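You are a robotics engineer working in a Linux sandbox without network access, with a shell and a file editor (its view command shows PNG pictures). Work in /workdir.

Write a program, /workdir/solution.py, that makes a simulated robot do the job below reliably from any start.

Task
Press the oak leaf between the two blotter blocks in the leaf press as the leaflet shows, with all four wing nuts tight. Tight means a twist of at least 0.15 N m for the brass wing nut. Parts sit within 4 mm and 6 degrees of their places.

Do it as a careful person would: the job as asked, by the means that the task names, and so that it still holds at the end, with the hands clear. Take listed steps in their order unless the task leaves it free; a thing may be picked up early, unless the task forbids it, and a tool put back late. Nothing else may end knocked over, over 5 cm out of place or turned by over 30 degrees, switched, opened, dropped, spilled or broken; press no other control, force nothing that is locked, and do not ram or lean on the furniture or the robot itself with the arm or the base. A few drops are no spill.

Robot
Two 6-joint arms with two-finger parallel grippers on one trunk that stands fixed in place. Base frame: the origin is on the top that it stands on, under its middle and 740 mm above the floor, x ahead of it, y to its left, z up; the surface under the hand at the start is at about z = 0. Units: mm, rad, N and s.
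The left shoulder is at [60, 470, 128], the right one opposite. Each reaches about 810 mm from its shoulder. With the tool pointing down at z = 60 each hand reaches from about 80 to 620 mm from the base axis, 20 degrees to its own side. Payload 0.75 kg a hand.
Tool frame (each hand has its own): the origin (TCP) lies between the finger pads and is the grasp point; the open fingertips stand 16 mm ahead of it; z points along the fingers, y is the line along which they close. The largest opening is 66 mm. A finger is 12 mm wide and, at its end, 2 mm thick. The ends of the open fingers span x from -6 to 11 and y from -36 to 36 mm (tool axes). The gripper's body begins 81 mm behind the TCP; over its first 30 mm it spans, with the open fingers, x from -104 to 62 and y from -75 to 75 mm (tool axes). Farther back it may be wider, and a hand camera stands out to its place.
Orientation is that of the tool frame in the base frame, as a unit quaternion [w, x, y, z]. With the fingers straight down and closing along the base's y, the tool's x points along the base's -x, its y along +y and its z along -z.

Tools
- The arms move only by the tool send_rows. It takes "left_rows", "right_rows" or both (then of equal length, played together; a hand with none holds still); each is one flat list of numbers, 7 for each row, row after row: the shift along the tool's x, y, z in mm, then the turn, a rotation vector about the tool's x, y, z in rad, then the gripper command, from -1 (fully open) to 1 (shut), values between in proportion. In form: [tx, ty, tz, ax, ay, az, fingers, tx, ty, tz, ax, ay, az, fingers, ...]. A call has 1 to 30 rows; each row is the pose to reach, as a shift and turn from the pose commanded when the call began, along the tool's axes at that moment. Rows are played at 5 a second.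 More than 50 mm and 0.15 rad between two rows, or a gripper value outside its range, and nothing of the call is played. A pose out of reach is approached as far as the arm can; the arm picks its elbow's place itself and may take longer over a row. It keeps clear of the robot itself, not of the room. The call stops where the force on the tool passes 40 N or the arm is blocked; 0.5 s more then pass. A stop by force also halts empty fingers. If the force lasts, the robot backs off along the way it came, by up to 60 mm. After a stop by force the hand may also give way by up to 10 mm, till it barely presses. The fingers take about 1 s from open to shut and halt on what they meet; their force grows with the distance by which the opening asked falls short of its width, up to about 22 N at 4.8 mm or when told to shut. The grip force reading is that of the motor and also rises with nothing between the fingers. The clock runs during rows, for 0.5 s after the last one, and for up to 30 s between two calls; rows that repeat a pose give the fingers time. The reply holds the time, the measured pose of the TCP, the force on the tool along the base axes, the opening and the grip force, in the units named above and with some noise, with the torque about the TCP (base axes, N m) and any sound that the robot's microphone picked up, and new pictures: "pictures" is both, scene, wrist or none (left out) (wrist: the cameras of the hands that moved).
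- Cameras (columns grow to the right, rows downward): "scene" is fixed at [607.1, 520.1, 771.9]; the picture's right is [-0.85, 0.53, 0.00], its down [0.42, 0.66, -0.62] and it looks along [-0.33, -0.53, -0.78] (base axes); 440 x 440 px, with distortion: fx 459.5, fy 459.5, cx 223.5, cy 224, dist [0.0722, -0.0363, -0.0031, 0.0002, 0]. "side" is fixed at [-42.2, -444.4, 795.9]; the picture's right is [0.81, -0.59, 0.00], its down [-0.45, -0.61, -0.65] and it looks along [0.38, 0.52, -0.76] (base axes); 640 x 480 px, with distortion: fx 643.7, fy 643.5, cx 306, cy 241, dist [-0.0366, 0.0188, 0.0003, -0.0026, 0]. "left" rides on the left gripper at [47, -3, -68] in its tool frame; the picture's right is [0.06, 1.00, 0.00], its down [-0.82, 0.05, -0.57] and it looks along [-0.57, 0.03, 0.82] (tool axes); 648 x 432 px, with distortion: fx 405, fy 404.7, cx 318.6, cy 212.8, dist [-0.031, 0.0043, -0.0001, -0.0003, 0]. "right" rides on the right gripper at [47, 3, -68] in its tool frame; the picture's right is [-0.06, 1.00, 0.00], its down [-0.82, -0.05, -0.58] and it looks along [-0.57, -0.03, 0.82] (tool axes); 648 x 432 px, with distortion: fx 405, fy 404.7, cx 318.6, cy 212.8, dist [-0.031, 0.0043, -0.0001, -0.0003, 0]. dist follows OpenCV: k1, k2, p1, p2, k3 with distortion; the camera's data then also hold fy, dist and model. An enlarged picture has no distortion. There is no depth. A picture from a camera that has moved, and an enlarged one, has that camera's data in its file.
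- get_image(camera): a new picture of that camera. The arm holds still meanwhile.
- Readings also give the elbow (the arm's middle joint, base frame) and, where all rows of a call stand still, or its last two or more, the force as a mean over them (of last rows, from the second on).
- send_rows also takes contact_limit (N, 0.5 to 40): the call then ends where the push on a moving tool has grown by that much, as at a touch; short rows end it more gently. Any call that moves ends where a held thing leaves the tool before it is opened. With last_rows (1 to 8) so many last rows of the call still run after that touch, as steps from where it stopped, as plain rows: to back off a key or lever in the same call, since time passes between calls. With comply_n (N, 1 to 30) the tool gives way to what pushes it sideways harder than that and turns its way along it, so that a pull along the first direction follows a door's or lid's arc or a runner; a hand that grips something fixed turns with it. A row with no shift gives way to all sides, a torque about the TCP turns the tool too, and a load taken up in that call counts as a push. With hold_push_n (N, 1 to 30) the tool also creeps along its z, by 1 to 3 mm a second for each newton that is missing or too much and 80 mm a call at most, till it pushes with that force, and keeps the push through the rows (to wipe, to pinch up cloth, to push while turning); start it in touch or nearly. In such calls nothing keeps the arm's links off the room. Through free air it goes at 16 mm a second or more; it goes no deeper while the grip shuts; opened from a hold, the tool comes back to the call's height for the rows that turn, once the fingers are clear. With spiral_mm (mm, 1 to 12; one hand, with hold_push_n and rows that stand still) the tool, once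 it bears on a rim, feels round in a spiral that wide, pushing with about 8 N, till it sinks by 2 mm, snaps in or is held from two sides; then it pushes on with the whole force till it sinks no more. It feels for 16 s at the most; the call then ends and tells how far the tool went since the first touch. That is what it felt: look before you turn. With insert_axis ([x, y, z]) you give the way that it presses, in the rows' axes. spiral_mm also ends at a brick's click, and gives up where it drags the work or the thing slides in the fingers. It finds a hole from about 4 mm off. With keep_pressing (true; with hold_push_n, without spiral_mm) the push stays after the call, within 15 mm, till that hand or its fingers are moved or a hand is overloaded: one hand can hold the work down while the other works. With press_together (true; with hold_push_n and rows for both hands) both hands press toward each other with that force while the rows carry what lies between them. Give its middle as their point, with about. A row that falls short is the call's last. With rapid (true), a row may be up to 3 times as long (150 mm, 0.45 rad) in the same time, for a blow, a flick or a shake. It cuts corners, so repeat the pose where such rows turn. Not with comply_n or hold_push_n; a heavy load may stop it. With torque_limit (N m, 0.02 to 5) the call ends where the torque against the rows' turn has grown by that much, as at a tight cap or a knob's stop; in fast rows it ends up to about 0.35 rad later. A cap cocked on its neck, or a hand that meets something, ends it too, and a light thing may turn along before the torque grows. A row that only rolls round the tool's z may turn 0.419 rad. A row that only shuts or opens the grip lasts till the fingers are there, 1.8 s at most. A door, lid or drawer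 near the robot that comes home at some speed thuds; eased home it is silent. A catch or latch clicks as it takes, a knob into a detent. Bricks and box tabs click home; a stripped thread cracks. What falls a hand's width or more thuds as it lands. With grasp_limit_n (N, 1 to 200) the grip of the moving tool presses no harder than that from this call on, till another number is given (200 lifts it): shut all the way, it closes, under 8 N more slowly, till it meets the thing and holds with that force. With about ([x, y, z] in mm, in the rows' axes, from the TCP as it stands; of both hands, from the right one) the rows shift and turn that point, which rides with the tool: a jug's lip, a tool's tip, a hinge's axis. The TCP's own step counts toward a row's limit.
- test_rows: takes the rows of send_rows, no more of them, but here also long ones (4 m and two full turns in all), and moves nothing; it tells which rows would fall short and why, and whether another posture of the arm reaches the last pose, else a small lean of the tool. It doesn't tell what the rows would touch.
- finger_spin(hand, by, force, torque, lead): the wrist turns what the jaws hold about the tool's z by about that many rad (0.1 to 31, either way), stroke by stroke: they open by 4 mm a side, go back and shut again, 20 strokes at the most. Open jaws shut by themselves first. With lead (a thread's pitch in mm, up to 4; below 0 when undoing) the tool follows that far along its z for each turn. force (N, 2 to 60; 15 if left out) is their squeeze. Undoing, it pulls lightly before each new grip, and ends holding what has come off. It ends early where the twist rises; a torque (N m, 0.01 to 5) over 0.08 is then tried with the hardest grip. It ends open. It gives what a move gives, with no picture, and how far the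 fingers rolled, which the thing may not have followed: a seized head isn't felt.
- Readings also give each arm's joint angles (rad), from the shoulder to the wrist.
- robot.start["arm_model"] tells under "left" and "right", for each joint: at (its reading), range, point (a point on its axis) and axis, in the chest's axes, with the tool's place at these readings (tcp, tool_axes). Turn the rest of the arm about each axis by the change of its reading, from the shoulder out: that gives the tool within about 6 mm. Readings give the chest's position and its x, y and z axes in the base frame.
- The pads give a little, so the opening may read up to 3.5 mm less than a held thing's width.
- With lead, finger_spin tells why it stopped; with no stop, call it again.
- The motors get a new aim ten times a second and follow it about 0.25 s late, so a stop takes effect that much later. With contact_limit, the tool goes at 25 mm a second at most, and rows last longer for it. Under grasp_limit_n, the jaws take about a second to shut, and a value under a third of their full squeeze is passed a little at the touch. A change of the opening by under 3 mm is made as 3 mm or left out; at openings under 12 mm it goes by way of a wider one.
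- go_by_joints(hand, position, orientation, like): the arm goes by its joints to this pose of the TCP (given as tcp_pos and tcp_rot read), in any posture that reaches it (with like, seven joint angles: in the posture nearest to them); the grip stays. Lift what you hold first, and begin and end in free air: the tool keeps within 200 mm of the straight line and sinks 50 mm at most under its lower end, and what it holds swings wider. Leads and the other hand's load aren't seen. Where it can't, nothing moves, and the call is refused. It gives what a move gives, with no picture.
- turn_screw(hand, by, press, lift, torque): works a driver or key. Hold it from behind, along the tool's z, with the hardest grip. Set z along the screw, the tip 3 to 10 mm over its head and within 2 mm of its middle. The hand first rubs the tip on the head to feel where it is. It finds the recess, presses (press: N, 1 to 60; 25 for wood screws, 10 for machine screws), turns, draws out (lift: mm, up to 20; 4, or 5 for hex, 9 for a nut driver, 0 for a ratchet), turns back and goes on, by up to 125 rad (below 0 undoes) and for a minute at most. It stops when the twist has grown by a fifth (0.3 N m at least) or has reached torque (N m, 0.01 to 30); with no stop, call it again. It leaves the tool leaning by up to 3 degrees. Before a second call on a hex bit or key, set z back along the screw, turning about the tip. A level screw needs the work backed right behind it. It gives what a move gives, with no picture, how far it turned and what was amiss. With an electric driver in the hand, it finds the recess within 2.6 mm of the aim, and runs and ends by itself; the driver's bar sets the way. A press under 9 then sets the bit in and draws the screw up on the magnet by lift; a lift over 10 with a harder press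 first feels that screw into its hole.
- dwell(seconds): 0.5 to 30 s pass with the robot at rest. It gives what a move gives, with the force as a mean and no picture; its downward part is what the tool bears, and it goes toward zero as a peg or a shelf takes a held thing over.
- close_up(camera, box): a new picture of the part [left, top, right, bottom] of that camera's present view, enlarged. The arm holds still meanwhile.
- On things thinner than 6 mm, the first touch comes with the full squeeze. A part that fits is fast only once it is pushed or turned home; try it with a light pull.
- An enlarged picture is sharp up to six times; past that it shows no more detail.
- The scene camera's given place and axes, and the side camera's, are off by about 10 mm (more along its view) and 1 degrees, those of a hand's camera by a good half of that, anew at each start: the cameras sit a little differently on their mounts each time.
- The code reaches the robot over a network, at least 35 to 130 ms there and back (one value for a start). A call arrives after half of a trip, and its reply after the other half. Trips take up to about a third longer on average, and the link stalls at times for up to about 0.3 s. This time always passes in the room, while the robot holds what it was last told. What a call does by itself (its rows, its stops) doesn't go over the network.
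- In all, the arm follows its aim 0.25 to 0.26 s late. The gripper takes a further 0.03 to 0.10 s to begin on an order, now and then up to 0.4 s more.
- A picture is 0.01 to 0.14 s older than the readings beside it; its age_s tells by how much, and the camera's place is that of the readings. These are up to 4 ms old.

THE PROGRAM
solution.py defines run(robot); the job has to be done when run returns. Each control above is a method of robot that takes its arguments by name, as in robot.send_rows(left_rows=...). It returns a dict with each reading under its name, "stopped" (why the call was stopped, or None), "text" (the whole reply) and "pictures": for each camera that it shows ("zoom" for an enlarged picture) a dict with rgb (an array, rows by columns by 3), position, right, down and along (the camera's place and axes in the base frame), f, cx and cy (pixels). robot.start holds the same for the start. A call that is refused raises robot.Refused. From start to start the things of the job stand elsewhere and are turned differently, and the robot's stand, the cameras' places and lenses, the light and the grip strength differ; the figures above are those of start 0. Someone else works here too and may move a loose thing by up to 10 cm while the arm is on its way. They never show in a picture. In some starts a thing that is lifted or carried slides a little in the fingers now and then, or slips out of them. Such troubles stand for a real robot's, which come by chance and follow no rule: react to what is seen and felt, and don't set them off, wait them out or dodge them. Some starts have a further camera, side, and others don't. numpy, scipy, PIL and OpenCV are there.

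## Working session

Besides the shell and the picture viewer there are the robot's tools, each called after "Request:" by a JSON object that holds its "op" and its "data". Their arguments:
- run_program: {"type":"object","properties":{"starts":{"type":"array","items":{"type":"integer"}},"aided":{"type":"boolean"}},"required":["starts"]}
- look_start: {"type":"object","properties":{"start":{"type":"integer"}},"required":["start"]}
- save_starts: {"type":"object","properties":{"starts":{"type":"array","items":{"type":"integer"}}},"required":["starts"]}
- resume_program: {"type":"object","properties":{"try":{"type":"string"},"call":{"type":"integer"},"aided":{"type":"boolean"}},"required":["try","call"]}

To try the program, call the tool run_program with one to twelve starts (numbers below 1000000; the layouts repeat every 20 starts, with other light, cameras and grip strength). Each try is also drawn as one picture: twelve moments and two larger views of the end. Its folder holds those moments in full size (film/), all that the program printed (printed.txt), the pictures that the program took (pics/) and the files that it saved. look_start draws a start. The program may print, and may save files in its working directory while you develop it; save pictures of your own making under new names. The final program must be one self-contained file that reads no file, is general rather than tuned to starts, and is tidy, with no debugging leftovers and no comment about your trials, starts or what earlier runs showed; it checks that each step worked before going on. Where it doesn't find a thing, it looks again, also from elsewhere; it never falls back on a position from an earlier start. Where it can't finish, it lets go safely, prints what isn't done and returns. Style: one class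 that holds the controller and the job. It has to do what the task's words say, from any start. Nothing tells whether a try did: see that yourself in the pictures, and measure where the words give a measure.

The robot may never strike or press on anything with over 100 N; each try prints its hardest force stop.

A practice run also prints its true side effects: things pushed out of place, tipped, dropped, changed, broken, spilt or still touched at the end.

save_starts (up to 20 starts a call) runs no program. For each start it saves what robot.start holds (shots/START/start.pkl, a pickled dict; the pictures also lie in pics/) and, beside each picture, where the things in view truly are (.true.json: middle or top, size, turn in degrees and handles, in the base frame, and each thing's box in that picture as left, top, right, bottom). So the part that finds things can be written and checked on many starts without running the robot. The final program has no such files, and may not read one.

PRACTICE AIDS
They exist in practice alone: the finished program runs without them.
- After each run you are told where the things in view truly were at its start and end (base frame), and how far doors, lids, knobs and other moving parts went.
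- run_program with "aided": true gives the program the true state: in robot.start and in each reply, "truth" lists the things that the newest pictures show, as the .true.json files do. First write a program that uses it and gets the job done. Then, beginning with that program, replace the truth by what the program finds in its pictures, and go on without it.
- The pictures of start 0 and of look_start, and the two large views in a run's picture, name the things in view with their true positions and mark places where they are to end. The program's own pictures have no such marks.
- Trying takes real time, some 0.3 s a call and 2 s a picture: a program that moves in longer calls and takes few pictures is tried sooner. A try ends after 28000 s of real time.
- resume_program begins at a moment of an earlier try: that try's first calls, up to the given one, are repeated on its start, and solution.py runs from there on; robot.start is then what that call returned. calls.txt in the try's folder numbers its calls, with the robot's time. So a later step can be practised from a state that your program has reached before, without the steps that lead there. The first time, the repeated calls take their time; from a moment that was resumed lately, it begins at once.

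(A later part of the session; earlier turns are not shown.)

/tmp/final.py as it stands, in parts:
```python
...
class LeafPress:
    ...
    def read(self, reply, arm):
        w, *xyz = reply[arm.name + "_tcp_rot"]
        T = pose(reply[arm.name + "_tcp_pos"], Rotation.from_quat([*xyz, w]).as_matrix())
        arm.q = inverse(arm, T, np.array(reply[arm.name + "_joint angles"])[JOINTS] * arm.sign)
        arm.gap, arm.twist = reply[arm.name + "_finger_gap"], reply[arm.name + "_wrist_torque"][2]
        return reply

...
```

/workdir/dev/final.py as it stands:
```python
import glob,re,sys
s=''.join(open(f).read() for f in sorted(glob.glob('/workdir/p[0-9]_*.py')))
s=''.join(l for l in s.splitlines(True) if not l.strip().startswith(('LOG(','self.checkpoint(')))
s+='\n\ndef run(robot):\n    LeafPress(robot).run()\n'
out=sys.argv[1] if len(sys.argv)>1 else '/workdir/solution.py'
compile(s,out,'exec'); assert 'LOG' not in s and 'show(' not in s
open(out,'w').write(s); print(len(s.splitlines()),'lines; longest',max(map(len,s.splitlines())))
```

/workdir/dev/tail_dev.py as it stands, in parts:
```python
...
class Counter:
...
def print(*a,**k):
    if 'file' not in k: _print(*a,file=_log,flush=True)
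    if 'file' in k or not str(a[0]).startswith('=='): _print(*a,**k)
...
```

View /tmp/m.png

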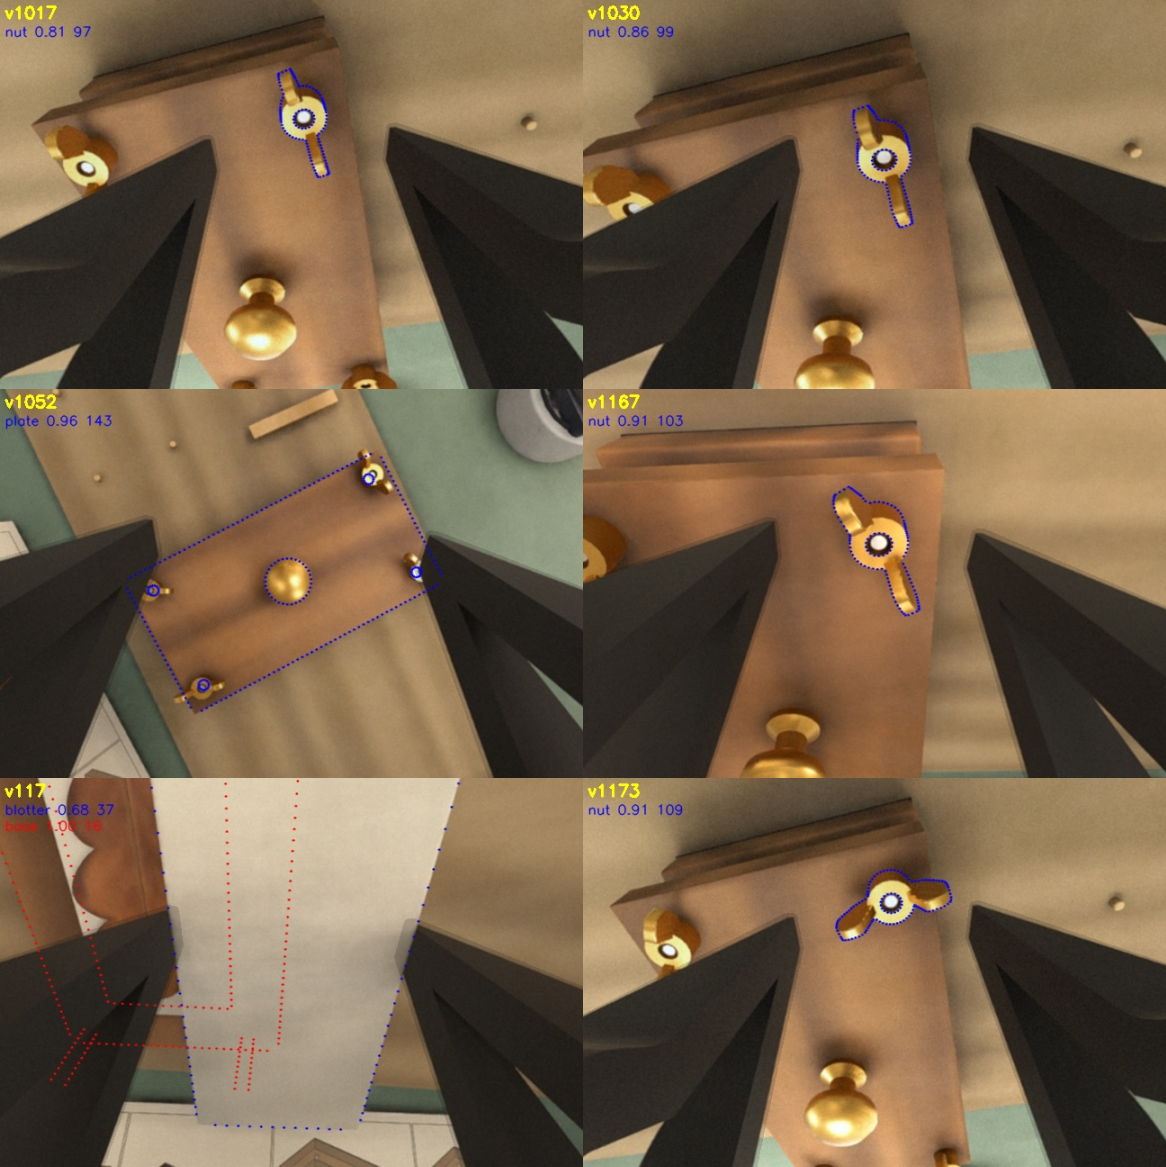

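```bash
cd /workdir && for s in 100 104; do sed -n '/== add_part/,/== add_nut/p' runs/064_start$s/log.txt | awk '/== add_nut/{exit}{print}' | grep -v "level\| at \| gap \|refit" | tr -s ' ' | cut -c1-120; echo; done; grep -h " in \| seat \| plate \| hover\| sunk" runs/064_start1*/log.txt | grep -A2 -B2 " seat " | tr -s ' ' | grep " seat \| plate "
```

```text
== add_part ['lower blotter'] call 66 t 144 real 161 cpu 23
lower blotter [261.56 280.49 31.18 89.26 0. ]
 held lower blotter 1.0 [-0.19 -1.84 0.28 -0.6 -0.19 0.12] 55.4
 aside 1.0 30 [ 2.72 -2.1 -0.12]
 held lower blotter 1.0 [ 0.06 0.01 0.04 0.07 0.01 -0.02] 55.4
 press 0.9 66 [-0.67 -0.28 -0.89 0.07]
 put [ 0.04 0.15 -1.75 -0.28 -0.22 -0.02]
 press 0.97 121 [ 0.4 -0. -0.19 0.02]
 check 1.0 [ 0.24 0.04 0.21 -0.1 ]
== add_part ['leaf'] call 91 t 182 real 196 cpu 25
leaf [351.6 279.29 23.05 -90.69 0. ]
 held leaf 0.73 [-0.21 0.3 0.02 0.27 0.39 0.09] 51.3
 aside 1.0 20 [ 0.94 -0.09 0.63]
 held leaf 0.69 [ 0.12 0.05 -0.04 -0.23 0.32 0.05] 51.3
 press 0.95 91 [ 1.35 -0.07 0.12 -0.03]
 put [ 0.2 0.37 0.51 -0.06 -0.62 -0.05]
 press 0.96 123 [ 0.12 0.17 -0.15 -0.07]
 check 0.96 [ 0.78 0.28 0.44 -0.12]
== add_part ['upper blotter'] call 125 t 227 real 245 cpu 27
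upper blotter [441.34 278.33 31.44 89.34 0. ]
 held upper blotter 0.96 [-0.55 0.16 0.4 -0.14 -0.07 0.13] 55.4
 aside 1.0 15 [-1.01 -0.07 -0.12]
 held upper blotter 0.98 [-0.1 0. 0.01 0.05 -0.02 -0. ] 55.4
 press 0.95 76 [-1.89 -0.12 0.16 0.08]
 put [ 0.4 0.18 4.29 -0.37 -0.29 -0.05]
 press 0.97 131 [ 0.11 0.1 -0.12 0.01]
 check 1.0 [ 0.94 0.43 0.13 -0.11]
== add_part ['top plate'] call 149 t 262 real 276 cpu 29
 find press 0.98 163 [297.5 -14.05 30.1 6.91 0. ]
top plate [ 276.64 -194.65 33.99 89.28 0. ]
 press 0.97 128 [-0.47 -0.2 -0.48 0.15]
 held top plate 0.87 [-0.18 0.12 -0.25 0.04 -0.35 -0.28] 31.5
 hover [-0.21 -0.01 -6.99 -0.94 -0.22 0.1 ]
 sunk [0.58 0.9 9.56 0.48 0.89 0.11]
 in [-1.23 0.71 12.03 -0.49 0.89 -0.1 ]
 seat [ 0.55 0.45 0.71 -0.07 0.07 -0.09]
 plate 0.79 [ 1.9 -0.11 1.11 0.8 -0.23 -0.1 ]
== find_nuts [] call 181 t 316 real 323 cpu 32
 nut? 0.92 0.96 [ 452.31 -155.93 18.52 89.5 1.49]
 nut? 0.95 0.97 [ 451.11 -236.52 19.02 89.82 0.72]
 nut? 0.94 0.98 [ 380.53 -235.77 18.88 89.32 1.36]
 nut? 0.93 0.96 [ 381.62 -155.21 18.92 89.15 0.81]

== add_part ['lower blotter'] call 47 t 119 real 152 cpu 23
lower blotter [387.99 215.12 32.14 89.28 0. ]
 held lower blotter 0.97 [ 0.11 -0.08 0.25 -0.02 0.08 0.09] 55.4
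 aside 1.0 22 [ 1.81 -2.06 -0.18]
 held lower blotter 1.0 [ 0. 0. 0.02 0.05 -0.01 -0.03] 55.4
 press 0.83 64 [-0.99 0.18 -1.13 0.01]
 put [ 0.2 -0.26 -0.65 0.05 -0.08 -0.05]
 press 0.94 118 [-0.19 -0.11 0.13 0.03]
 check 1.0 [ 0.05 -0.37 0.28 -0.1 ]
== add_part ['leaf'] call 78 t 163 real 191 cpu 25
leaf [298.51 215.71 22.79 -90.66 0. ]
 held leaf 0.69 [-0.91 0.7 0.26 -0.22 0.6 0.19] 51.2
 aside 1.0 7 [ 0.87 0.05 -0.13]
 held leaf 0.71 [-0. -0.18 0.5 0.5 1.17 0.26] 51.2
 press 0.87 83 [ 0.19 -0.02 -0.11 0.01]
 put [-0.35 -0.14 -0.03 -0.16 -0.13 -0.08]
 press 0.96 118 [-0. -0.05 -0.2 -0.02]
 check 0.97 [ 0.22 -0.09 0.67 -0.3 ]
== add_part ['upper blotter'] call 102 t 200 real 231 cpu 27
upper blotter [209.3 216.46 31.25 89.26 0. ]
 held upper blotter 0.91 [ 0.17 -0.7 0.33 -0.17 -0.02 -0.02] 55.4
 aside 1.0 10 [ 0.76 0.28 -0.65]
 held upper blotter 0.98 [ 0.01 -0. 0.02 0.04 0.01 -0.01] 55.4
 press 0.86 70 [-0.14 -0.04 0.32 -0.01]
 put [ 0.24 -0.45 -0.38 -0.15 -0.01 0.05]
 press 0.96 125 [ 0.11 -0.12 -0.28 0.05]
 check 1.0 [ 0.43 -0.37 0.21 0.01]
== add_part ['top plate'] call 128 t 238 real 265 cpu 29
 find press 0.97 167 [293.56 24.77 31.49 24.33 0. ]
top plate [ 224.48 -258.15 34.42 89.25 0. ]
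 press 0.97 112 [-0.59 0.33 -1.63 0.12]
 held top plate 0.79 [ 0.07 -0.36 -0.67 -0.29 -0.37 -0.03] 31.2
 hover [-0.5 0.01 -4.79 -0.33 -0.6 0. ]
 sunk [ 3.93 1.46 11.53 0.85 0.84 -0.31]
 in [-2.4 0.97 9.52 -0.9 0.83 0.16]
 seat [-1.36 -0.13 0.75 -0.19 0.22 -0.06]
 plate 0.73 [-0.24 -0.57 2. 0.78 -0.01 -0.32]
== find_nuts [] call 162 t 300 real 319 cpu 32
 nut? 0.94 0.86 [ 398.75 -301.61 17.78 89.17 8.66]
 nut? 0.86 1.0 [ 328.04 -300.42 18.3 89.04 1.17]
 nut? 0.95 0.98 [ 329.18 -219.71 18.75 89.1 1.06]
 nut? 0.94 0.91 [ 399.56 -220.72 20.03 89.42 2.01]

 seat [ 0.55 0.45 0.71 -0.07 0.07 -0.09]
 plate 0.79 [ 1.9 -0.11 1.11 0.8 -0.23 -0.1 ]
 seat [ 0.49 0.78 1.17 0.33 -0.06 -0.18]
 plate 0.74 [ 1.67 0.23 1.82 -0.67 0.28 0.1 ]
 seat [-0.52 0.47 0.93 0.22 -0.06 0.07]
 plate 0.76 [-0.15 -0.46 1.62 -0.02 -0.19 0.48]
 seat [ 0.68 -2.74 23.93 -0.76 -0.09 -0.04]
Trying again: the top plate did not go over the studs
top plate [ 284.5 -158.26 34.64 91.64 0. ]
 seat [-0.14 1.15 0.15 0.58 0.02 -0.09]
 plate 0.73 [-0.43 0.56 1. -0.46 -0.2 -0.27]
 seat [-1.36 -0.13 0.75 -0.19 0.22 -0.06]
 plate 0.73 [-0.24 -0.57 2. 0.78 -0.01 -0.32]
 seat [ 0.24 -0.5 0.28 0.16 0.32 -0.21]
 plate 0.77 [ 1.31 -0.81 0.95 -0.38 0.31 -0.33]
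 seat [ 0.76 0.52 6.37 0.21 -0.31 -0.06]
 plate 0.72 [ 2.62 0.38 2.1 -0.21 0.01 -0.15]
 seat [ 0.03 0.43 1.69 -0.12 0.23 -0.01]
 plate 0.73 [ 1.05 -0.43 0.89 0.16 -0.28 0.04]
 seat [ 0.88 0.56 0.7 -0.05 -0.02 0.15]
 plate 0.78 [ 2.12 1.06 2.09 -0.44 0.64 0.08]
 seat [-0.62 -0.55 2.63 0.02 -0.05 0.03]
 plate 0.73 [ 0.67 -1.07 3.73 0. -0.01 0.11]
 seat [ 1.21 0.06 1.91 -0.05 -0.14 0.32]
 plate 0.75 [ 2.3 -0.52 2.58 -0.65 -0.23 0.35]
 seat [-0.89 -0.12 1.89 -0.23 0.02 0.04]
 plate 0.69 [ 1.35 -0.27 0.91 -0.93 0.02 -0.22]
```

```bash
cd /workdir && grep -l DRIFT runs/*/log.txt | tail; for f in $(grep -l DRIFT runs/*/log.txt | tail -3); do echo $f; grep -h -A1 "DRIFT" $f | grep -v "^--" | awk '/DRIFT/{d=$0;next}{print $2,$3,d}' | tr -s ' ' | cut -c1-140 | awk '{k=$0; sub(/^[^D]*DRIFT/,"",k); if(k!=p)print; p=k}'; done
```

```text
runs/056_start44/log.txt
runs/056_start47/log.txt
runs/056_start48/log.txt
runs/056_start53/log.txt
runs/056_start47/log.txt
survey [] DRIFT [262.0, -49.0] 174.0
add_part ['leaf'] DRIFT [262.0, -49.0] 174.0 z34(0.9 1.1|0)
add_part ['upper DRIFT [262.0, -49.0] 174.0 z34(0.9 1.1|0) z39(-4.2 1.6|0)
add_part ['upper DRIFT [262.0, -49.0] 174.0 z34(1.0 0.1|0) z39(-5.2 1.5|-1) z44(12.0 0.3|0)
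add_part ['upper DRIFT [262.0, -49.0] 174.0 z34(1.0 0.1|0) z39(-5.0 -0.5|-1)
add_part ['top DRIFT [262.0, -49.0] 174.0 z34(1.0 0.1|0) z39(-5.0 -0.5|-1) z44(1.0 0.1|0)
find_nuts [] DRIFT [262.0, -49.0] 174.0 z33(1.0 0.1|0) z39(-5.0 -0.5|-1) z44(0.9 1.1|0) z72(-0.1 1.0|0)
run_down [2] DRIFT [262.0, -49.0] 174.0 z33(0.9 1.1|0) z39(-5.0 -0.5|-1) z44(0.9 1.1|0) z72(-0.1 1.0|0)
add_nut [] DRIFT [262.0, -49.0] 174.0 z33(1.0 0.1|0) z39(-5.0 -0.5|0) z44(0.9 1.1|0) z72(-0.1 1.0|0)
run_down [3] DRIFT [261.0, -48.0] 174.0 z33(-0.1 1.0|0) z39(-5.1 0.5|-1) z44(-0.1 1.0|0) z72(-0.1 1.0|0)
add_nut [] DRIFT [261.0, -48.0] 174.0 z33(0.0 -0.0|0) z39(-5.0 -0.5|-1) z44(0.9 1.1|0) z72(-0.2 2.0|0)
run_down [1] DRIFT [261.0, -49.0] 173.0 z33(0.0 0.0|0) z39(-5.0 -0.6|0) z44(0.9 1.1|0) z72(-0.1 1.0|0)
add_nut [] DRIFT [261.0, -48.0] 173.0 z33(-0.1 1.0|0) z39(-5.1 0.4|0) z44(0.9 1.1|0) z72(-0.2 2.0|0)
run_down [0] DRIFT [261.0, -48.0] 173.0 z33(0.0 0.0|0) z39(-5.1 0.4|0) z44(0.9 1.1|0) z72(-0.2 2.0|0)
tighten [] DRIFT [261.0, -48.0] 173.0 z33(1.0 0.1|0) z39(-5.0 -0.6|0) z44(0.9 1.1|0) z72(-0.1 1.0|0)
tighten [] DRIFT [261.0, -48.0] 173.0 z33(1.0 0.1|0) z39(-5.0 -0.6|0) z44(1.0 0.1|0) z72(0.9 1.1|0)
tighten [] DRIFT [261.0, -47.0] 173.0 z33(0.9 1.1|0) z39(-5.1 0.4|0) z44(0.9 1.1|0) z72(0.7 2.1|0)
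tighten [] DRIFT [261.0, -47.0] 173.0 z33(1.0 0.1|0) z39(-4.1 0.5|0) z44(0.9 1.1|0) z72(0.7 2.1|0)
tighten [] DRIFT [260.0, -48.0] 173.0 z33(0.0 0.0|0) z39(-5.0 -0.6|0) z44(1.0 0.1|0) z72(-0.1 1.0|0)
tighten [] DRIFT [261.0, -46.0] 173.0 z33(-0.1 1.0|0) z39(-5.1 0.4|0) z44(0.9 1.1|1) z72(-0.2 2.0|0)
tighten [] DRIFT [261.0, -47.0] 173.0 z33(0.0 0.0|0) z39(-5.0 -0.6|0) z44(1.0 0.1|0) z72(-0.1 1.0|0)
tighten [] DRIFT [261.0, -47.0] 173.0 z33(1.0 0.1|0) z39(-5.0 -0.6|0) z44(1.0 0.1|0) z72(-0.1 1.0|0)
tighten [] DRIFT [261.0, -47.0] 173.0 z33(1.0 0.1|0) z39(-5.0 -0.6|0) z44(0.9 1.1|0) z72(-0.1 1.0|0)
tighten [] DRIFT [261.0, -47.0] 173.0 z33(1.0 0.1|0) z39(-4.0 -0.5|0) z44(0.9 1.1|0) z72(0.9 1.1|0)
tighten [] DRIFT [260.0, -47.0] 173.0 z33(0.0 0.0|0) z39(-5.0 -0.6|-1) z44(0.0 0.0|0) z72(-0.1 1.0|0)
runs/056_start48/log.txt
survey [] DRIFT [291.0, 26.0] 1.0
add_part ['leaf'] DRIFT [291.0, 26.0] 1.0 z34(-1.0 0.0|0)
add_part ['upper DRIFT [291.0, 26.0] 1.0 z34(-1.0 0.0|0) z39(-5.0 1.1|0)
add_part ['top DRIFT [291.0, 26.0] 1.0 z34(-1.0 0.0|0) z39(-5.0 1.1|0) z44(0.0 0.0|0)
find_nuts [] DRIFT [291.0, 26.0] 1.0 z33(-1.0 0.0|0) z39(-5.0 1.1|0) z44(0.0 1.0|0) z72(0.0 1.0|0)
run_down [0] DRIFT [291.0, 25.0] 1.0 z33(-1.0 -2.0|0) z39(-5.0 -0.9|0) z44(-0.0 -1.0|0) z72(1.0 -0.0|0)
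find_nuts [] DRIFT [292.0, 25.0] 1.0 z33(-1.0 -2.0|-1) z39(-5.0 -0.9|0) z44(-0.0 -1.0|0) z72(0.0 0.0|0)
run_down [3] DRIFT [293.0, 25.0] 1.0 z33(-1.0 -2.0|0) z39(-6.0 -1.9|-1) z44(-1.0 -1.0|0) z72(0.0 0.0|0)
add_nut [] DRIFT [293.0, 25.0] 1.0 z33(-1.0 -2.0|0) z39(-6.0 -0.9|-1) z44(-0.0 -1.0|0) z72(0.0 0.0|0)
draw_near [] DRIFT [292.0, 26.0] 1.0 z33(-1.0 -2.0|0) z39(-6.0 -0.9|-1) z44(-0.0 -1.0|0) z72(0.0 -0.0|0)
run_down [1] DRIFT [291.0, 24.0] 2.0 z33(-1.1 -2.0|0) z39(-6.1 -1.8|-1) z44(-0.0 -1.0|0) z72(0.0 -0.0|0)
add_nut [] DRIFT [291.0, 24.0] 2.0 z33(-1.1 -2.0|0) z39(-6.0 -0.8|-1) z44(0.0 -0.0|0) z72(0.0 1.0|0)
run_down [2] DRIFT [292.0, 25.0] 2.0 z33(-1.1 -3.0|0) z39(-6.1 -1.8|0) z44(-0.0 -1.0|1) z72(0.0 0.0|1)
tighten [] DRIFT [292.0, 25.0] 2.0 z33(-1.1 -2.0|0) z39(-6.1 -1.8|0) z44(-0.0 -1.0|0) z72(0.0 1.0|0)
tighten [] DRIFT [292.0, 25.0] 2.0 z33(-0.1 -2.0|0) z39(-6.0 -0.8|0) z44(0.0 0.0|0) z72(0.0 1.0|0)
tighten [] DRIFT [292.0, 25.0] 2.0 z33(-0.1 -2.0|0) z39(-6.0 -0.8|-1) z44(0.0 0.0|0) z72(0.1 2.0|0)
tighten [] DRIFT [292.0, 25.0] 2.0 z33(-1.1 -2.0|0) z39(-6.0 -0.8|-1) z44(0.0 0.0|0) z72(0.1 2.0|0)
tighten [] DRIFT [292.0, 26.0] 2.0 z33(-1.1 -3.0|0) z39(-6.1 -1.8|-1) z44(-0.0 -1.0|0) z72(0.0 1.0|0)
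tighten [] DRIFT [292.0, 25.0] 2.0 z33(-1.1 -2.0|0) z39(-6.0 -0.8|-1) z44(0.0 0.0|0) z72(0.1 2.0|0)
tighten [] DRIFT [292.0, 25.0] 2.0 z33(-1.1 -2.0|0) z39(-6.0 -0.8|0) z44(0.0 0.0|0) z72(0.1 2.0|0)
tighten [] DRIFT [291.0, 24.0] 1.0 z33(-0.0 -2.0|0) z39(-6.0 -1.9|0) z44(-0.0 -1.0|0) z72(0.0 1.0|0)
tighten [] DRIFT [291.0, 24.0] 1.0 z33(-1.0 -2.0|0) z39(-6.0 -1.9|0) z44(-0.0 -1.0|0) z72(0.0 1.0|0)
tighten [] DRIFT [291.0, 24.0] 1.0 z33(-1.0 -2.0|0) z39(-6.0 -0.9|0) z44(-0.0 -1.0|0) z72(0.0 1.0|0)
tighten [] DRIFT [291.0, 24.0] 1.0 z33(-1.0 -2.0|0) z39(-6.0 -0.9|-1) z44(0.0 0.0|0) z72(0.0 1.0|0)
tighten [] DRIFT [290.0, 23.0] 0.0 z33(0.0 -2.0|0) z39(-6.0 -1.0|0) z44(0.0 -1.0|0) z72(0.0 1.0|0)
tighten [] DRIFT [290.0, 23.0] 0.0 z33(0.0 -2.0|0) z39(-6.0 -1.0|0) z44(0.0 0.0|0) z72(0.0 1.0|0)
tighten [] DRIFT [290.0, 23.0] 0.0 z33(0.0 -2.0|0) z39(-6.0 -1.0|0) z44(0.0 -1.0|0) z72(0.0 1.0|0)
tighten [] DRIFT [290.0, 23.0] 0.0 z33(-1.0 -2.0|0) z39(-6.0 -1.0|0) z44(0.0 -1.0|0) z72(0.0 1.0|0)
tighten [] DRIFT [291.0, 22.0] 0.0 z33(-1.0 -2.0|0) z39(-6.0 -1.0|-1) z44(0.0 0.0|0) z72(0.0 2.0|0)
tighten [] DRIFT [291.0, 23.0] 0.0 z33(-1.0 -3.0|0) z39(-6.0 -2.0|0) z44(0.0 -1.0|0) z72(0.0 1.0|0)
tighten [] DRIFT [291.0, 23.0] -1.0 z33(-0.9 -3.0|1) z39(-7.0 -2.1|0) z44(-1.0 -1.0|1) z72(-0.0 1.0|0)
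tighten [] DRIFT [291.0, 23.0] -1.0 z33(-0.9 -3.0|1) z39(-7.0 -2.1|0) z44(-1.0 -1.0|1) z72(-1.0 1.0|0)
tighten [] DRIFT [291.0, 22.0] -1.0 z33(-1.0 -2.0|1) z39(-7.0 -1.1|0) z44(-1.0 -0.0|1) z72(-1.0 2.0|0)
tighten [] DRIFT [290.0, 22.0] -1.0 z33(0.0 -2.0|1) z39(-6.0 -1.1|0) z44(0.0 -0.0|1) z72(-0.0 2.0|0)
runs/056_start53/log.txt
survey [] DRIFT [327.0, 60.0] 93.0
add_part ['leaf'] DRIFT [327.0, 60.0] 93.0 z34(0.1 1.0|0)
add_part ['upper DRIFT [327.0, 60.0] 93.0 z34(0.1 1.0|0) z39(4.0 0.8|0)
add_part ['top DRIFT [327.0, 60.0] 93.0 z34(0.1 1.0|0) z39(4.0 0.8|0) z44(-0.0 0.0|0)
find_nuts [] DRIFT [327.0, 60.0] 93.0 z33(-0.0 0.0|0) z39(4.0 -0.2|0) z44(1.0 -0.1|-1) z72(-0.1 -1.0|0)
run_down [3] DRIFT [327.0, 60.0] 93.0 z33(0.1 1.0|0) z39(5.0 -0.3|0) z44(1.0 -0.1|-1) z72(0.9 -1.1|0)
add_nut [] DRIFT [327.0, 60.0] 93.0 z33(-0.0 0.0|-1) z39(4.0 -0.2|-1) z44(-0.1 -1.0|-1) z72(-0.1 -2.0|0)
run_down [2] DRIFT [327.0, 61.0] 93.0 z33(0.0 0.0|-1) z39(5.0 0.7|0) z44(1.0 -0.1|-1) z72(0.9 -1.1|0)
add_nut [] DRIFT [327.0, 61.0] 93.0 z33(1.0 -0.1|-1) z39(5.0 0.7|0) z44(1.0 -0.1|-1) z72(0.9 -1.1|0)
run_down [1] DRIFT [327.0, 61.0] 93.0 z33(1.0 -0.1|-1) z39(5.0 0.7|0) z44(1.0 -0.1|-1) z72(0.9 -2.0|0)
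add_nut [] DRIFT [327.0, 61.0] 93.0 z33(1.0 -0.1|-1) z39(6.0 -0.3|0) z44(1.0 -0.1|-1) z72(0.9 -2.0|0)
run_down [0] DRIFT [327.0, 61.0] 92.0 z33(1.0 -0.0|0) z39(6.0 0.8|1) z44(1.0 -0.0|0) z72(0.9 -2.0|1)
tighten [] DRIFT [328.0, 61.0] 92.0 z33(1.0 1.0|0) z39(6.0 0.8|1) z44(1.0 -0.0|0) z72(1.0 -1.0|0)
tighten [] DRIFT [328.0, 61.0] 92.0 z33(1.0 1.0|0) z39(5.0 0.8|1) z44(1.0 -0.0|0) z72(1.0 -1.0|0)
tighten [] DRIFT [328.0, 61.0] 92.0 z33(1.0 1.0|0) z39(6.0 0.8|1) z44(1.0 -0.0|0) z72(1.0 -1.0|0)
tighten [] DRIFT [328.0, 62.0] 92.0 z33(0.0 1.0|0) z39(5.0 0.8|1) z44(0.0 0.0|0) z72(-0.0 -1.0|0)
tighten [] DRIFT [328.0, 62.0] 92.0 z33(0.0 0.0|0) z39(5.0 0.8|1) z44(0.0 0.0|0) z72(-0.0 -1.0|0)
tighten [] DRIFT [328.0, 62.0] 92.0 z33(1.0 1.0|0) z39(5.0 0.8|1) z44(0.0 0.0|0) z72(-0.0 -1.0|0)
tighten [] DRIFT [327.0, 61.0] 92.0 z33(1.0 1.0|-1) z39(5.0 0.8|0) z44(0.0 0.0|-1) z72(-0.0 -1.0|0)
tighten [] DRIFT [327.0, 60.0] 91.0 z33(1.0 1.0|0) z39(5.0 0.9|1) z44(1.0 -0.0|0) z72(1.0 -1.0|0)
tighten [] DRIFT [326.0, 61.0] 91.0 z33(0.0 0.0|0) z39(5.0 -0.1|1) z44(0.0 0.0|0) z72(-0.0 -1.0|0)
tighten [] DRIFT [326.0, 61.0] 91.0 z33(0.0 0.0|0) z39(5.0 0.9|1) z44(0.0 0.0|0) z72(-0.0 -1.0|0)
tighten [] DRIFT [326.0, 61.0] 91.0 z33(0.0 0.0|0) z39(5.0 -0.1|0) z44(0.0 0.0|0) z72(-0.0 -1.0|0)
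tighten [] DRIFT [326.0, 61.0] 91.0 z33(1.0 -0.0|0) z39(5.0 -0.1|0) z44(0.0 0.0|-1) z72(-0.0 -1.0|0)
tighten [] DRIFT [325.0, 61.0] 90.0 z33(0.0 0.0|0) z39(4.0 0.0|1) z44(0.0 0.0|0) z72(0.0 -1.0|0)
```

Request:
{"op": "run_program", "data": {"starts": [100,104,120,116], "aided": true}}

```text
start 100: the program ran to its end; ended at 2386 s after 1974 calls; force stops 0; side effects: none; picture: runs/065_start100/film.png
truly, at the start (base frame, mm): leaf press base middle [333.0, 8.0, 40.0], turned 13.0 degrees; blotter block middle [268.0, 281.0, 26.0], turned -91.0 degrees; blotter block middle [448.0, 279.0, 26.0], turned -91.0 degrees; orange oak leaf middle [358.0, 285.0, 22.0], turned -91.0 degrees; press top plate middle [283.0, -194.0, 43.0], turned -91.0 degrees; brass wing nut middle [388.0, -155.0, 20.0], turned -91.0 degrees; brass wing nut middle [458.0, -156.0, 20.0], turned -91.0 degrees; brass wing nut middle [387.0, -235.0, 20.0], turned -91.0 degrees; brass wing nut middle [457.0, -236.0, 20.0], turned -91.0 degrees; press parts board middle [360.0, 45.0, 11.0], turned -91.0 degrees; leaf press leaflet middle [618.0, 46.0, 133.0], turned -90.0 degrees
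truly, at the end (base frame, mm): leaf press base middle [300.0, -18.0, 40.0], turned 6.0 degrees; blotter block middle [300.0, -18.0, 33.0], turned 6.0 degrees; blotter block middle [299.0, -19.0, 44.0], turned 6.0 degrees; orange oak leaf middle [304.0, -18.0, 39.0], turned -174.0 degrees; press top plate middle [300.0, -19.0, 72.0], turned -174.0 degrees; brass wing nut middle [208.0, 11.0, 73.0], turned 99.0 degrees; brass wing nut middle [393.0, -47.0, 73.0], turned 93.0 degrees; brass wing nut middle [216.0, -67.0, 73.0], turned 80.0 degrees; brass wing nut middle [384.0, 30.0, 73.0], turned 160.0 degrees; striped runner middle [391.0, 530.0, 15.0], its own corners [[391.0, 505.0, 1.0], [244.0, 578.0, 25.0], [261.0, 447.0, 1.0], [548.0, 498.0, 1.0]], 25% lying open; press parts board middle [360.0, 45.0, 11.0], turned -91.0 degrees
Trying again: a wing nut has slipped
The leaf is pressed.

start 104: the program ran to its end; ended at 1741 s after 1276 calls; force stops 0; side effects: none; picture: runs/065_start104/film.png
truly, at the start (base frame, mm): leaf press base middle [297.0, 29.0, 40.0], turned 25.0 degrees; blotter block middle [210.0, 220.0, 26.0], turned -90.0 degrees; blotter block middle [390.0, 220.0, 26.0], turned -90.0 degrees; orange oak leaf middle [300.0, 225.0, 22.0], turned -90.0 degrees; press top plate middle [230.0, -255.0, 43.0], turned -90.0 degrees; brass wing nut middle [335.0, -215.0, 20.0], turned -90.0 degrees; brass wing nut middle [405.0, -215.0, 20.0], turned -90.0 degrees; brass wing nut middle [335.0, -295.0, 20.0], turned -90.0 degrees; brass wing nut middle [405.0, -295.0, 20.0], turned -90.0 degrees; press parts board middle [305.0, -15.0, 11.0], turned -90.0 degrees; leaf press leaflet middle [561.0, 5.0, 133.0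], turned -89.0 degrees; striped runner middle [341.0, 480.0, 15.0], its own corners [[341.0, 455.0, 1.0], [194.0, 528.0, 25.0], [211.0, 397.0, 1.0], [498.0, 448.0, 1.0]], 25% lying open
truly, at the end (base frame, mm): leaf press base middle [297.0, 31.0, 40.0], turned 24.0 degrees; blotter block middle [296.0, 31.0, 44.0], turned 23.0 degrees; blotter block middle [296.0, 31.0, 33.0], turned 24.0 degrees; orange oak leaf middle [293.0, 30.0, 39.0], turned 23.0 degrees; press top plate middle [297.0, 32.0, 72.0], turned -157.0 degrees; brass wing nut middle [231.0, -40.0, 73.0], turned 115.0 degrees; brass wing nut middle [363.0, 102.0, 73.0], turned 98.0 degrees; brass wing nut middle [394.0, 31.0, 73.0], turned 161.0 degrees; brass wing nut middle [200.0, 31.0, 73.0], turned 76.0 degrees; striped runner middle [341.0, 480.0, 15.0], its own corners [[341.0, 455.0, 1.0], [194.0, 528.0, 25.0], [211.0, 397.0, 1.0], [498.0, 448.0, 1.0]], 25% lying open; press parts board middle [305.0, -15.0, 11.0], turned -90.0 degrees
The leaf is pressed.

start 120: the program ran to its end; ended at 1845 s after 1484 calls; force stops 0; side effects: none; picture: runs/065_start120/film.png
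truly, at the start (base frame, mm): leaf press base middle [333.0, 8.0, 40.0], turned 13.0 degrees; blotter block middle [268.0, 281.0, 26.0], turned -91.0 degrees; blotter block middle [448.0, 279.0, 26.0], turned -91.0 degrees; orange oak leaf middle [358.0, 285.0, 22.0], turned -91.0 degrees; press top plate middle [283.0, -194.0, 43.0], turned -91.0 degrees; brass wing nut middle [388.0, -155.0, 20.0], turned -91.0 degrees; brass wing nut middle [458.0, -156.0, 20.0], turned -91.0 degrees; brass wing nut middle [387.0, -235.0, 20.0], turned -91.0 degrees; brass wing nut middle [457.0, -236.0, 20.0], turned -91.0 degrees; press parts board middle [360.0, 45.0, 11.0], turned -91.0 degrees; leaf press leaflet middle [618.0, 46.0, 133.0], turned -90.0 degrees
truly, at the end (base frame, mm): leaf press base middle [299.0, -14.0, 40.0], turned 7.0 degrees; blotter block middle [298.0, -14.0, 33.0], turned 7.0 degrees; blotter block middle [298.0, -14.0, 44.0], turned 6.0 degrees; orange oak leaf middle [304.0, -14.0, 39.0], turned -173.0 degrees; press top plate middle [299.0, -15.0, 72.0], turned -173.0 degrees; brass wing nut middle [215.0, -63.0, 73.0], turned 83.0 degrees; brass wing nut middle [206.0, 14.0, 73.0], turned 114.0 degrees; brass wing nut middle [392.0, -42.0, 73.0], turned 57.0 degrees; brass wing nut middle [383.0, 35.0, 73.0], turned -23.0 degrees; striped runner middle [391.0, 530.0, 15.0], its own corners [[391.0, 505.0, 1.0], [244.0, 578.0, 25.0], [261.0, 447.0, 1.0], [548.0, 498.0, 1.0]], 25% lying open; press parts board middle [360.0, 45.0, 11.0], turned -91.0 degrees
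Trying again: a wing nut has slipped
Trying again: the fingers slipped off a wing nut
The leaf is pressed.

start 116: the program ran to its end; ended at 1672 s after 1316 calls; force stops 0; side effects: none; picture: runs/065_start116/film.png
truly, at the start (base frame, mm): leaf press base middle [335.0, 10.0, 40.0], turned -9.0 degrees; blotter block middle [257.0, 277.0, 26.0], turned -89.0 degrees; blotter block middle [437.0, 280.0, 26.0], turned -89.0 degrees; orange oak leaf middle [347.0, 284.0, 22.0], turned -89.0 degrees; press top plate middle [284.0, -197.0, 43.0], turned -89.0 degrees; brass wing nut middle [388.0, -156.0, 20.0], turned -89.0 degrees; brass wing nut middle [458.0, -155.0, 20.0], turned -89.0 degrees; brass wing nut middle [367.0, -221.0, 16.0], turned 36.0 degrees; brass wing nut middle [459.0, -235.0, 20.0], turned -89.0 degrees; press parts board middle [356.0, 44.0, 11.0], turned -89.0 degrees; leaf press leaflet middle [625.0, 35.0, 133.0], turned -90.0 degrees
truly, at the end (base frame, mm): leaf press base middle [325.0, 21.0, 40.0], turned -10.0 degrees; blotter block middle [324.0, 23.0, 33.0], turned -10.0 degrees; blotter block middle [324.0, 22.0, 44.0], turned -11.0 degrees; orange oak leaf middle [320.0, 23.0, 39.0], turned -10.0 degrees; press top plate middle [326.0, 22.0, 72.0], turned -10.0 degrees; brass wing nut middle [406.0, -33.0, 73.0], turned 75.0 degrees; brass wing nut middle [244.0, 76.0, 73.0], turned 149.0 degrees; brass wing nut middle [420.0, 44.0, 73.0], turned 155.0 degrees; brass wing nut middle [231.0, -1.0, 73.0], turned 94.0 degrees; striped runner middle [391.0, 529.0, 15.0], its own corners [[391.0, 505.0, 1.0], [244.0, 578.0, 25.0], [261.0, 447.0, 1.0], [548.0, 497.0, 1.0]], 25% lying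 open; press parts board middle [356.0, 44.0, 11.0], turned -89.0 degrees
The leaf is pressed.
```

```bash
cd /workdir && cat > dev/dr.sh <<'E'
for f in "$@"; do echo $f; grep -h -A1 "DRIFT" runs/$f/log.txt | grep -v "^--" | awk '/DRIFT/{d=$0;next}{print $2,$3,d}' | sed 's/DRIFT \[[^]]*\] [-0-9.]*//; s/z[0-9]*//g' | python3 -c "
import sys,re
p=None
for l in sys.stdin:
    v=[tuple(round(float(x)) for x in m) for m in re.findall(r'\(([-\d.]+) ([-\d.]+)\|',l)]
    if p is None or len(v)!=len(p) or any(abs(a-b)>=1 for u,w in zip(v,p) for a,b in zip(u,w)): print(' ',l.split('(')[0].strip()[:12].ljust(12),*['%d,%d'%u for u in v],end=' |'); p=v
print()
"; done
E
sh dev/dr.sh 065_start100 065_start104 065_start120 065_start116; grep -B8 "a wing nut has slipped" runs/065_start1[02]0/log.txt | tr -s ' ' | cut -c22-150
```

```text
065_start100
  survey []    |  add_part ['l -1,0 |  add_part ['u -1,0 4,0 |  add_part ['t -1,0 4,0 0,0 |  find_nuts [] -1,0 4,0 0,0 0,0 |  find_nuts [] 0,0 4,0 0,-1 0,-1 |  run_down [1] 0,0 4,0 0,0 0,0 |  add_nut []   0,0 4,0 0,-1 0,-1 |  run_down [0] 0,0 4,0 -1,0 0,-1 |  tighten []   0,0 4,0 -1,-1 0,-1 |  tighten []   0,0 4,0 0,-1 0,-1 |  tighten []   0,0 4,0 0,0 0,-1 |  tighten []   0,-1 4,0 0,-1 0,-2 |  tighten []   0,0 4,0 0,-1 0,-2 |  tighten []   0,0 4,0 -1,-1 0,-1 |  tighten []   0,0 4,0 0,-1 0,-1 |  tighten []   0,0 4,0 -1,0 0,-1 |  tighten []   0,0 4,0 -1,-1 0,-1 |  tighten []   1,0 4,0 0,-1 0,-1 |  tighten []   0,0 4,0 -1,0 0,-1 |  tighten []   0,-1 4,0 -1,-1 0,-2 |  tighten []   0,0 4,0 -1,-1 0,-1 |  tighten []   0,0 4,0 -1,0 0,-1 |  tighten []   0,0 4,0 -1,-1 0,-1 |  tighten []   0,0 3,0 -1,-1 0,-1 |  tighten []   0,0 3,0 -1,-1 -1,-1 |  tighten []   1,0 4,0 0,-1 0,-1 |  tighten []   0,0 4,0 -1,0 0,-1 |  tighten []   1,0 4,0 0,0 0,-1 |  tighten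 []   1,0 4,1 0,0 0,-1 |  tighten []   0,0 4,0 -1,-1 0,-1 |
065_start104
  survey []    |  add_part ['l 0,0 |  add_part ['u 0,0 -4,0 |  add_part ['t 0,0 -4,0 -1,0 |  find_nuts [] 0,0 -4,1 0,1 0,1 |  run_down [1] 0,0 -4,0 -1,0 0,0 |  add_nut []   0,0 -4,1 -1,2 0,1 |  add_nut []   0,0 -4,0 -1,2 0,1 |  add_nut []   0,1 -3,0 0,1 1,2 |  run_down [0] -1,0 -4,1 -1,0 0,0 |  tighten []   0,0 -4,0 -1,0 0,0 |  tighten []   0,0 -4,0 0,0 1,0 |  tighten []   0,0 -4,1 -1,0 0,0 |  tighten []   0,0 -4,1 -1,0 0,1 |  tighten []   0,1 -4,1 -1,0 0,1 |  tighten []   -1,0 -4,1 -2,1 0,1 |  tighten []   -1,0 -4,0 -2,1 -1,0 |  tighten []   0,0 -4,1 -1,0 0,1 |  tighten []   -1,0 -4,1 -1,0 0,1 |  tighten []   -1,0 -4,1 -2,1 0,1 |  tighten []   -1,0 -4,1 -1,0 0,1 |
065_start120
  survey []    |  add_part ['l -1,0 |  add_part ['u -1,0 4,0 |  add_part ['t -1,0 4,0 -1,0 |  find_nuts [] -1,0 4,0 -1,0 -1,0 |  run_down [3] -1,0 5,-1 -1,0 0,0 |  run_down [1] 0,0 5,-1 0,0 0,0 |  add_nut []   0,1 5,-1 0,1 0,0 |  find_nuts [] -1,0 4,0 -2,0 -1,0 |  run_down [0] -1,0 5,-2 -1,-1 0,-1 |  add_nut []   -1,0 4,-2 -2,-1 -1,-2 |  run_down [2] -1,0 5,-1 -1,0 0,-1 |  tighten []   -1,0 5,-2 -1,-1 0,-2 |  tighten []   -1,0 4,0 -1,0 -1,-1 |  tighten []   -1,0 5,-1 -1,0 0,-1 |  tighten []   -1,0 4,0 -1,0 -1,-1 |  tighten []   -1,0 4,-2 -2,-1 -1,-2 |  tighten []   -1,0 4,-2 -2,-1 -1,-1 |  tighten []   -2,0 4,0 -2,-1 -1,-1 |  tighten []   -1,0 5,-1 -1,0 0,-1 |  tighten []   -1,0 5,-1 -1,-1 0,-1 |  tighten []   -1,0 5,-2 -1,-1 0,-1 |  tighten []   -1,0 5,-1 -1,0 0,-1 |
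065_start116
  survey []    |  add_part ['l -1,0 |  add_part ['u -1,0 -5,0 |  add_part ['t -1,0 -5,0 -1,0 |  find_nuts [] -1,0 -5,0 0,0 1,-1 |  add_nut []   -1,0 -5,0 0,0 1,0 |  run_down [2] -1,0 -4,0 0,0 1,-1 |  add_nut []   0,0 -4,0 0,0 2,0 |  run_down [1] -1,0 -5,-1 -2,-1 0,-1 |  add_nut []   -1,1 -5,0 -1,0 0,0 |  run_down [0] -1,1 -6,0 -2,1 0,1 |  add_nut []   -1,1 -5,0 -2,0 0,0 |  add_nut []   -1,1 -5,0 -1,0 0,0 |  run_down [3] -1,1 -4,0 0,0 1,0 |  tighten []   -1,2 -5,1 -1,1 1,2 |  tighten []   -1,1 -5,0 -1,0 0,1 |  tighten []   -1,1 -5,0 -1,0 1,1 |  tighten []   -1,1 -5,0 -1,1 1,1 |  tighten []   -1,1 -5,0 -1,0 1,1 |  tighten []   -1,1 -4,0 0,1 1,1 |  tighten []   -1,1 -5,0 -1,1 1,1 |  tighten []   -1,1 -5,0 -1,0 1,1 |  tighten []   -1,2 -5,1 -1,1 1,1 |  tighten []   -1,1 -5,1 -1,1 1,1 |
.txt- held wing nut 0.93 [ 0.01 -0.01 -0.01 0.13 -0.01 -0.02] 35.2
.txt- press 0.62 89 [ 0.03 -0.22 0. -0.03]
.txt- stud 3 0.99 [-0.64 0.43 -0.02]
.txt- hover [ 0. -0.23 0. 0.6 1.1 0.03]
.txt- sunk [ 1.8 -1.26 -0.88 0.67 1.34 0.03]
.txt- held wing nut 0.93 [ 0.02 -0.3 0.17 -4.26 -0.08 0.12] 35.2
.txt- sits [0.54 1.85 1.12] 5
.txt- not rolled 14.3 1.813207114371712
.txt:Trying again: a wing nut has slipped

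.txt- held wing nut 1.0 [ 0.01 -0.02 -0.04 0.02 -0.1 0.08] 35.1
.txt- press 0.7 35 [-0.17 0.01 0. 0.04]
.txt- stud 2 0.96 [0.25 0.81 0.11]
.txt- hover [ 0.53 0.18 -4.18 -0.47 1.06 -0.17]
.txt- sunk [ 2.3 0.18 -0.4 -0.54 0.91 -0.17]
.txt- held wing nut 0.95 [-0. -0.25 0.17 -2.36 -0.24 0.14] 35.4
.txt- sits [1.87 0.78 0.61] 2
.txt- not rolled 0.0 0.9401155023806695
.txt:Trying again: a wing nut has slipped
```

```bash
cd /workdir; python3 dev/final.py /tmp/final.py; cat > dev/lint.py <<'E'
import ast,sys,re,collections
s=open(sys.argv[1]).read(); t=ast.parse(s)
loads=collections.Counter(n.id for n in ast.walk(t) if isinstance(n,ast.Name) and isinstance(n.ctx,ast.Load))
attrs=collections.Counter(n.attr for n in ast.walk(t) if isinstance(n,ast.Attribute) and isinstance(n.ctx,ast.Load))
for n in ast.walk(t):
    if isinstance(n,ast.FunctionDef):
        if not loads[n.name] and not attrs[n.name]: print('unused def',n.name)
        L={x.id for x in ast.walk(n) if isinstance(x,ast.Name) and isinstance(x.ctx,ast.Load)}
        S={x.id for x in ast.walk(n) if isinstance(x,ast.Name) and isinstance(x.ctx,ast.Store)}|{a.arg for a in n.args.args}
        u=S-L-{'_','self'}
        if u: print('unused in',n.name,u)
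    if isinstance(n,(ast.Import,ast.ImportFrom)):
        for a in n.names:
            if not loads[a.asname or a.name]: print('unused import',a.name)
    if isinstance(n,ast.Attribute) and isinstance(n.ctx,ast.Store) and not attrs[n.attr]: print('attr never read',n.attr)
    if isinstance(n,ast.Call) and getattr(n.func,'id','') in('SimpleNamespace','make_part'):
        for k in n.keywords:
            if k.arg and not attrs[k.arg]: print('field never read',k.arg)
for n in t.body:
    if isinstance(n,ast.Assign):
        for x in ast.walk(n.targets[0]):
            if isinstance(x,ast.Name) and not loads[x.id]: print('unused const',x.id)
for i,l in enumerate(s.splitlines()):
    if len(l)>110: print(i+1,len(l),l.strip())
print('no doc:',[n.name for n in ast.walk(t) if isinstance(n,ast.FunctionDef) and not ast.get_docstring(n)])
E
python3 dev/lint.py /tmp/final.py
```

```text
1771 lines; longest 121
unused in leaf_model {'eye'}
unused def __init__
field never read rgb
621 115 tool = grasp(apply(turn(z=yaw), middle), yaw, lean, (middle[2] - points[:, 2].min() - 1) / np.cos(lean), 4)
1085 112 fits = [fit(views, part.model, guess, spread, (32,) * (len(views) > 1) + WIDE[1:]) for guess in guesses]
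1086 111 fits = sorted((found for found in fits if found.share > share and found.support > .65 * share * whole),
1189 112 room = min(self.room(T, grip.opening, min(BOARD_TOP, part.T[2, 3] - part.thickness)) for T in poses)
1335 111 on_press = self.over_press(apply(part.T, part.points)).any() and norm((part.T - part.home)[:2, 3]) > 12
1437 114 self.mounted[stud], self.turned[stud] = inv(self.base) @ T, max(self.turned[stud], FIRST_TURN)
1462 115 cost = bad + awkward + strain(arm, shift(z=30) @ tool)[1] + (lean / .4)**2 + .1 * abs(q - arm.q)[5]
1464 121 alike = sum(norm(untwist(inv(other) @ tool) / [30, 30, 30, .5, .5, .5]) < 1 for other in self.missed)
1481 112 plans = [(*self.plan_pick(arm, nut.T, tip_grips(nut.T) + rough_grips(nut.T)), arm) for arm in self.arms]
1513 112 return [(onward + (tilt / .15)**2, shift(z=BOSS_RADIUS * abs(np.sin(tilt))) @ rest @ turn(x=tilt), rest)
1554 115 nut = max(self.loose, key=lambda nut: 3 * (nut.T[2, 3] > BASE_TOP) + tilt_of(nut.T) - 2 * self.misses(nut))
1596 111 self.mounted[stud], self.turned[stud] = shift(*STUDS[stud, :2], STUD_HEIGHT + BOSS_HEIGHT - 2.5), 0
1599 116 self.mounted[stud] = self.mounted[stud] @ turn(z=yaw_of(inv(self.base) @ self.tool(arm) @ nut.held))
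no doc: ['pose', 'shift', 'turn', 'untwist', 'level', 'yaw_of', 'tilt_of', 'levelled', 'wrap', 'apply', 'forward', 'project', 'sample', 'visible', 'rectangle', 'circle', 'best', 'stud_edges', 'base_model', 'blotter_model', 'leaf_model', 'plate_model', 'knob_edges', 'nut_solids', 'nut_model', 'box_points', 'make_blotter', 'make_leaf', 'make_plate', 'make_nut', 'run', 'flatten', '__init__', 'read', 'lift', 'set_gap', 'closed', 'tip', 'cross', 'park', 'base_candidates', 'over_press', 'nearest', 'farthest', 'misses', 'miss', 'cost', 'residuals', 'height']
```

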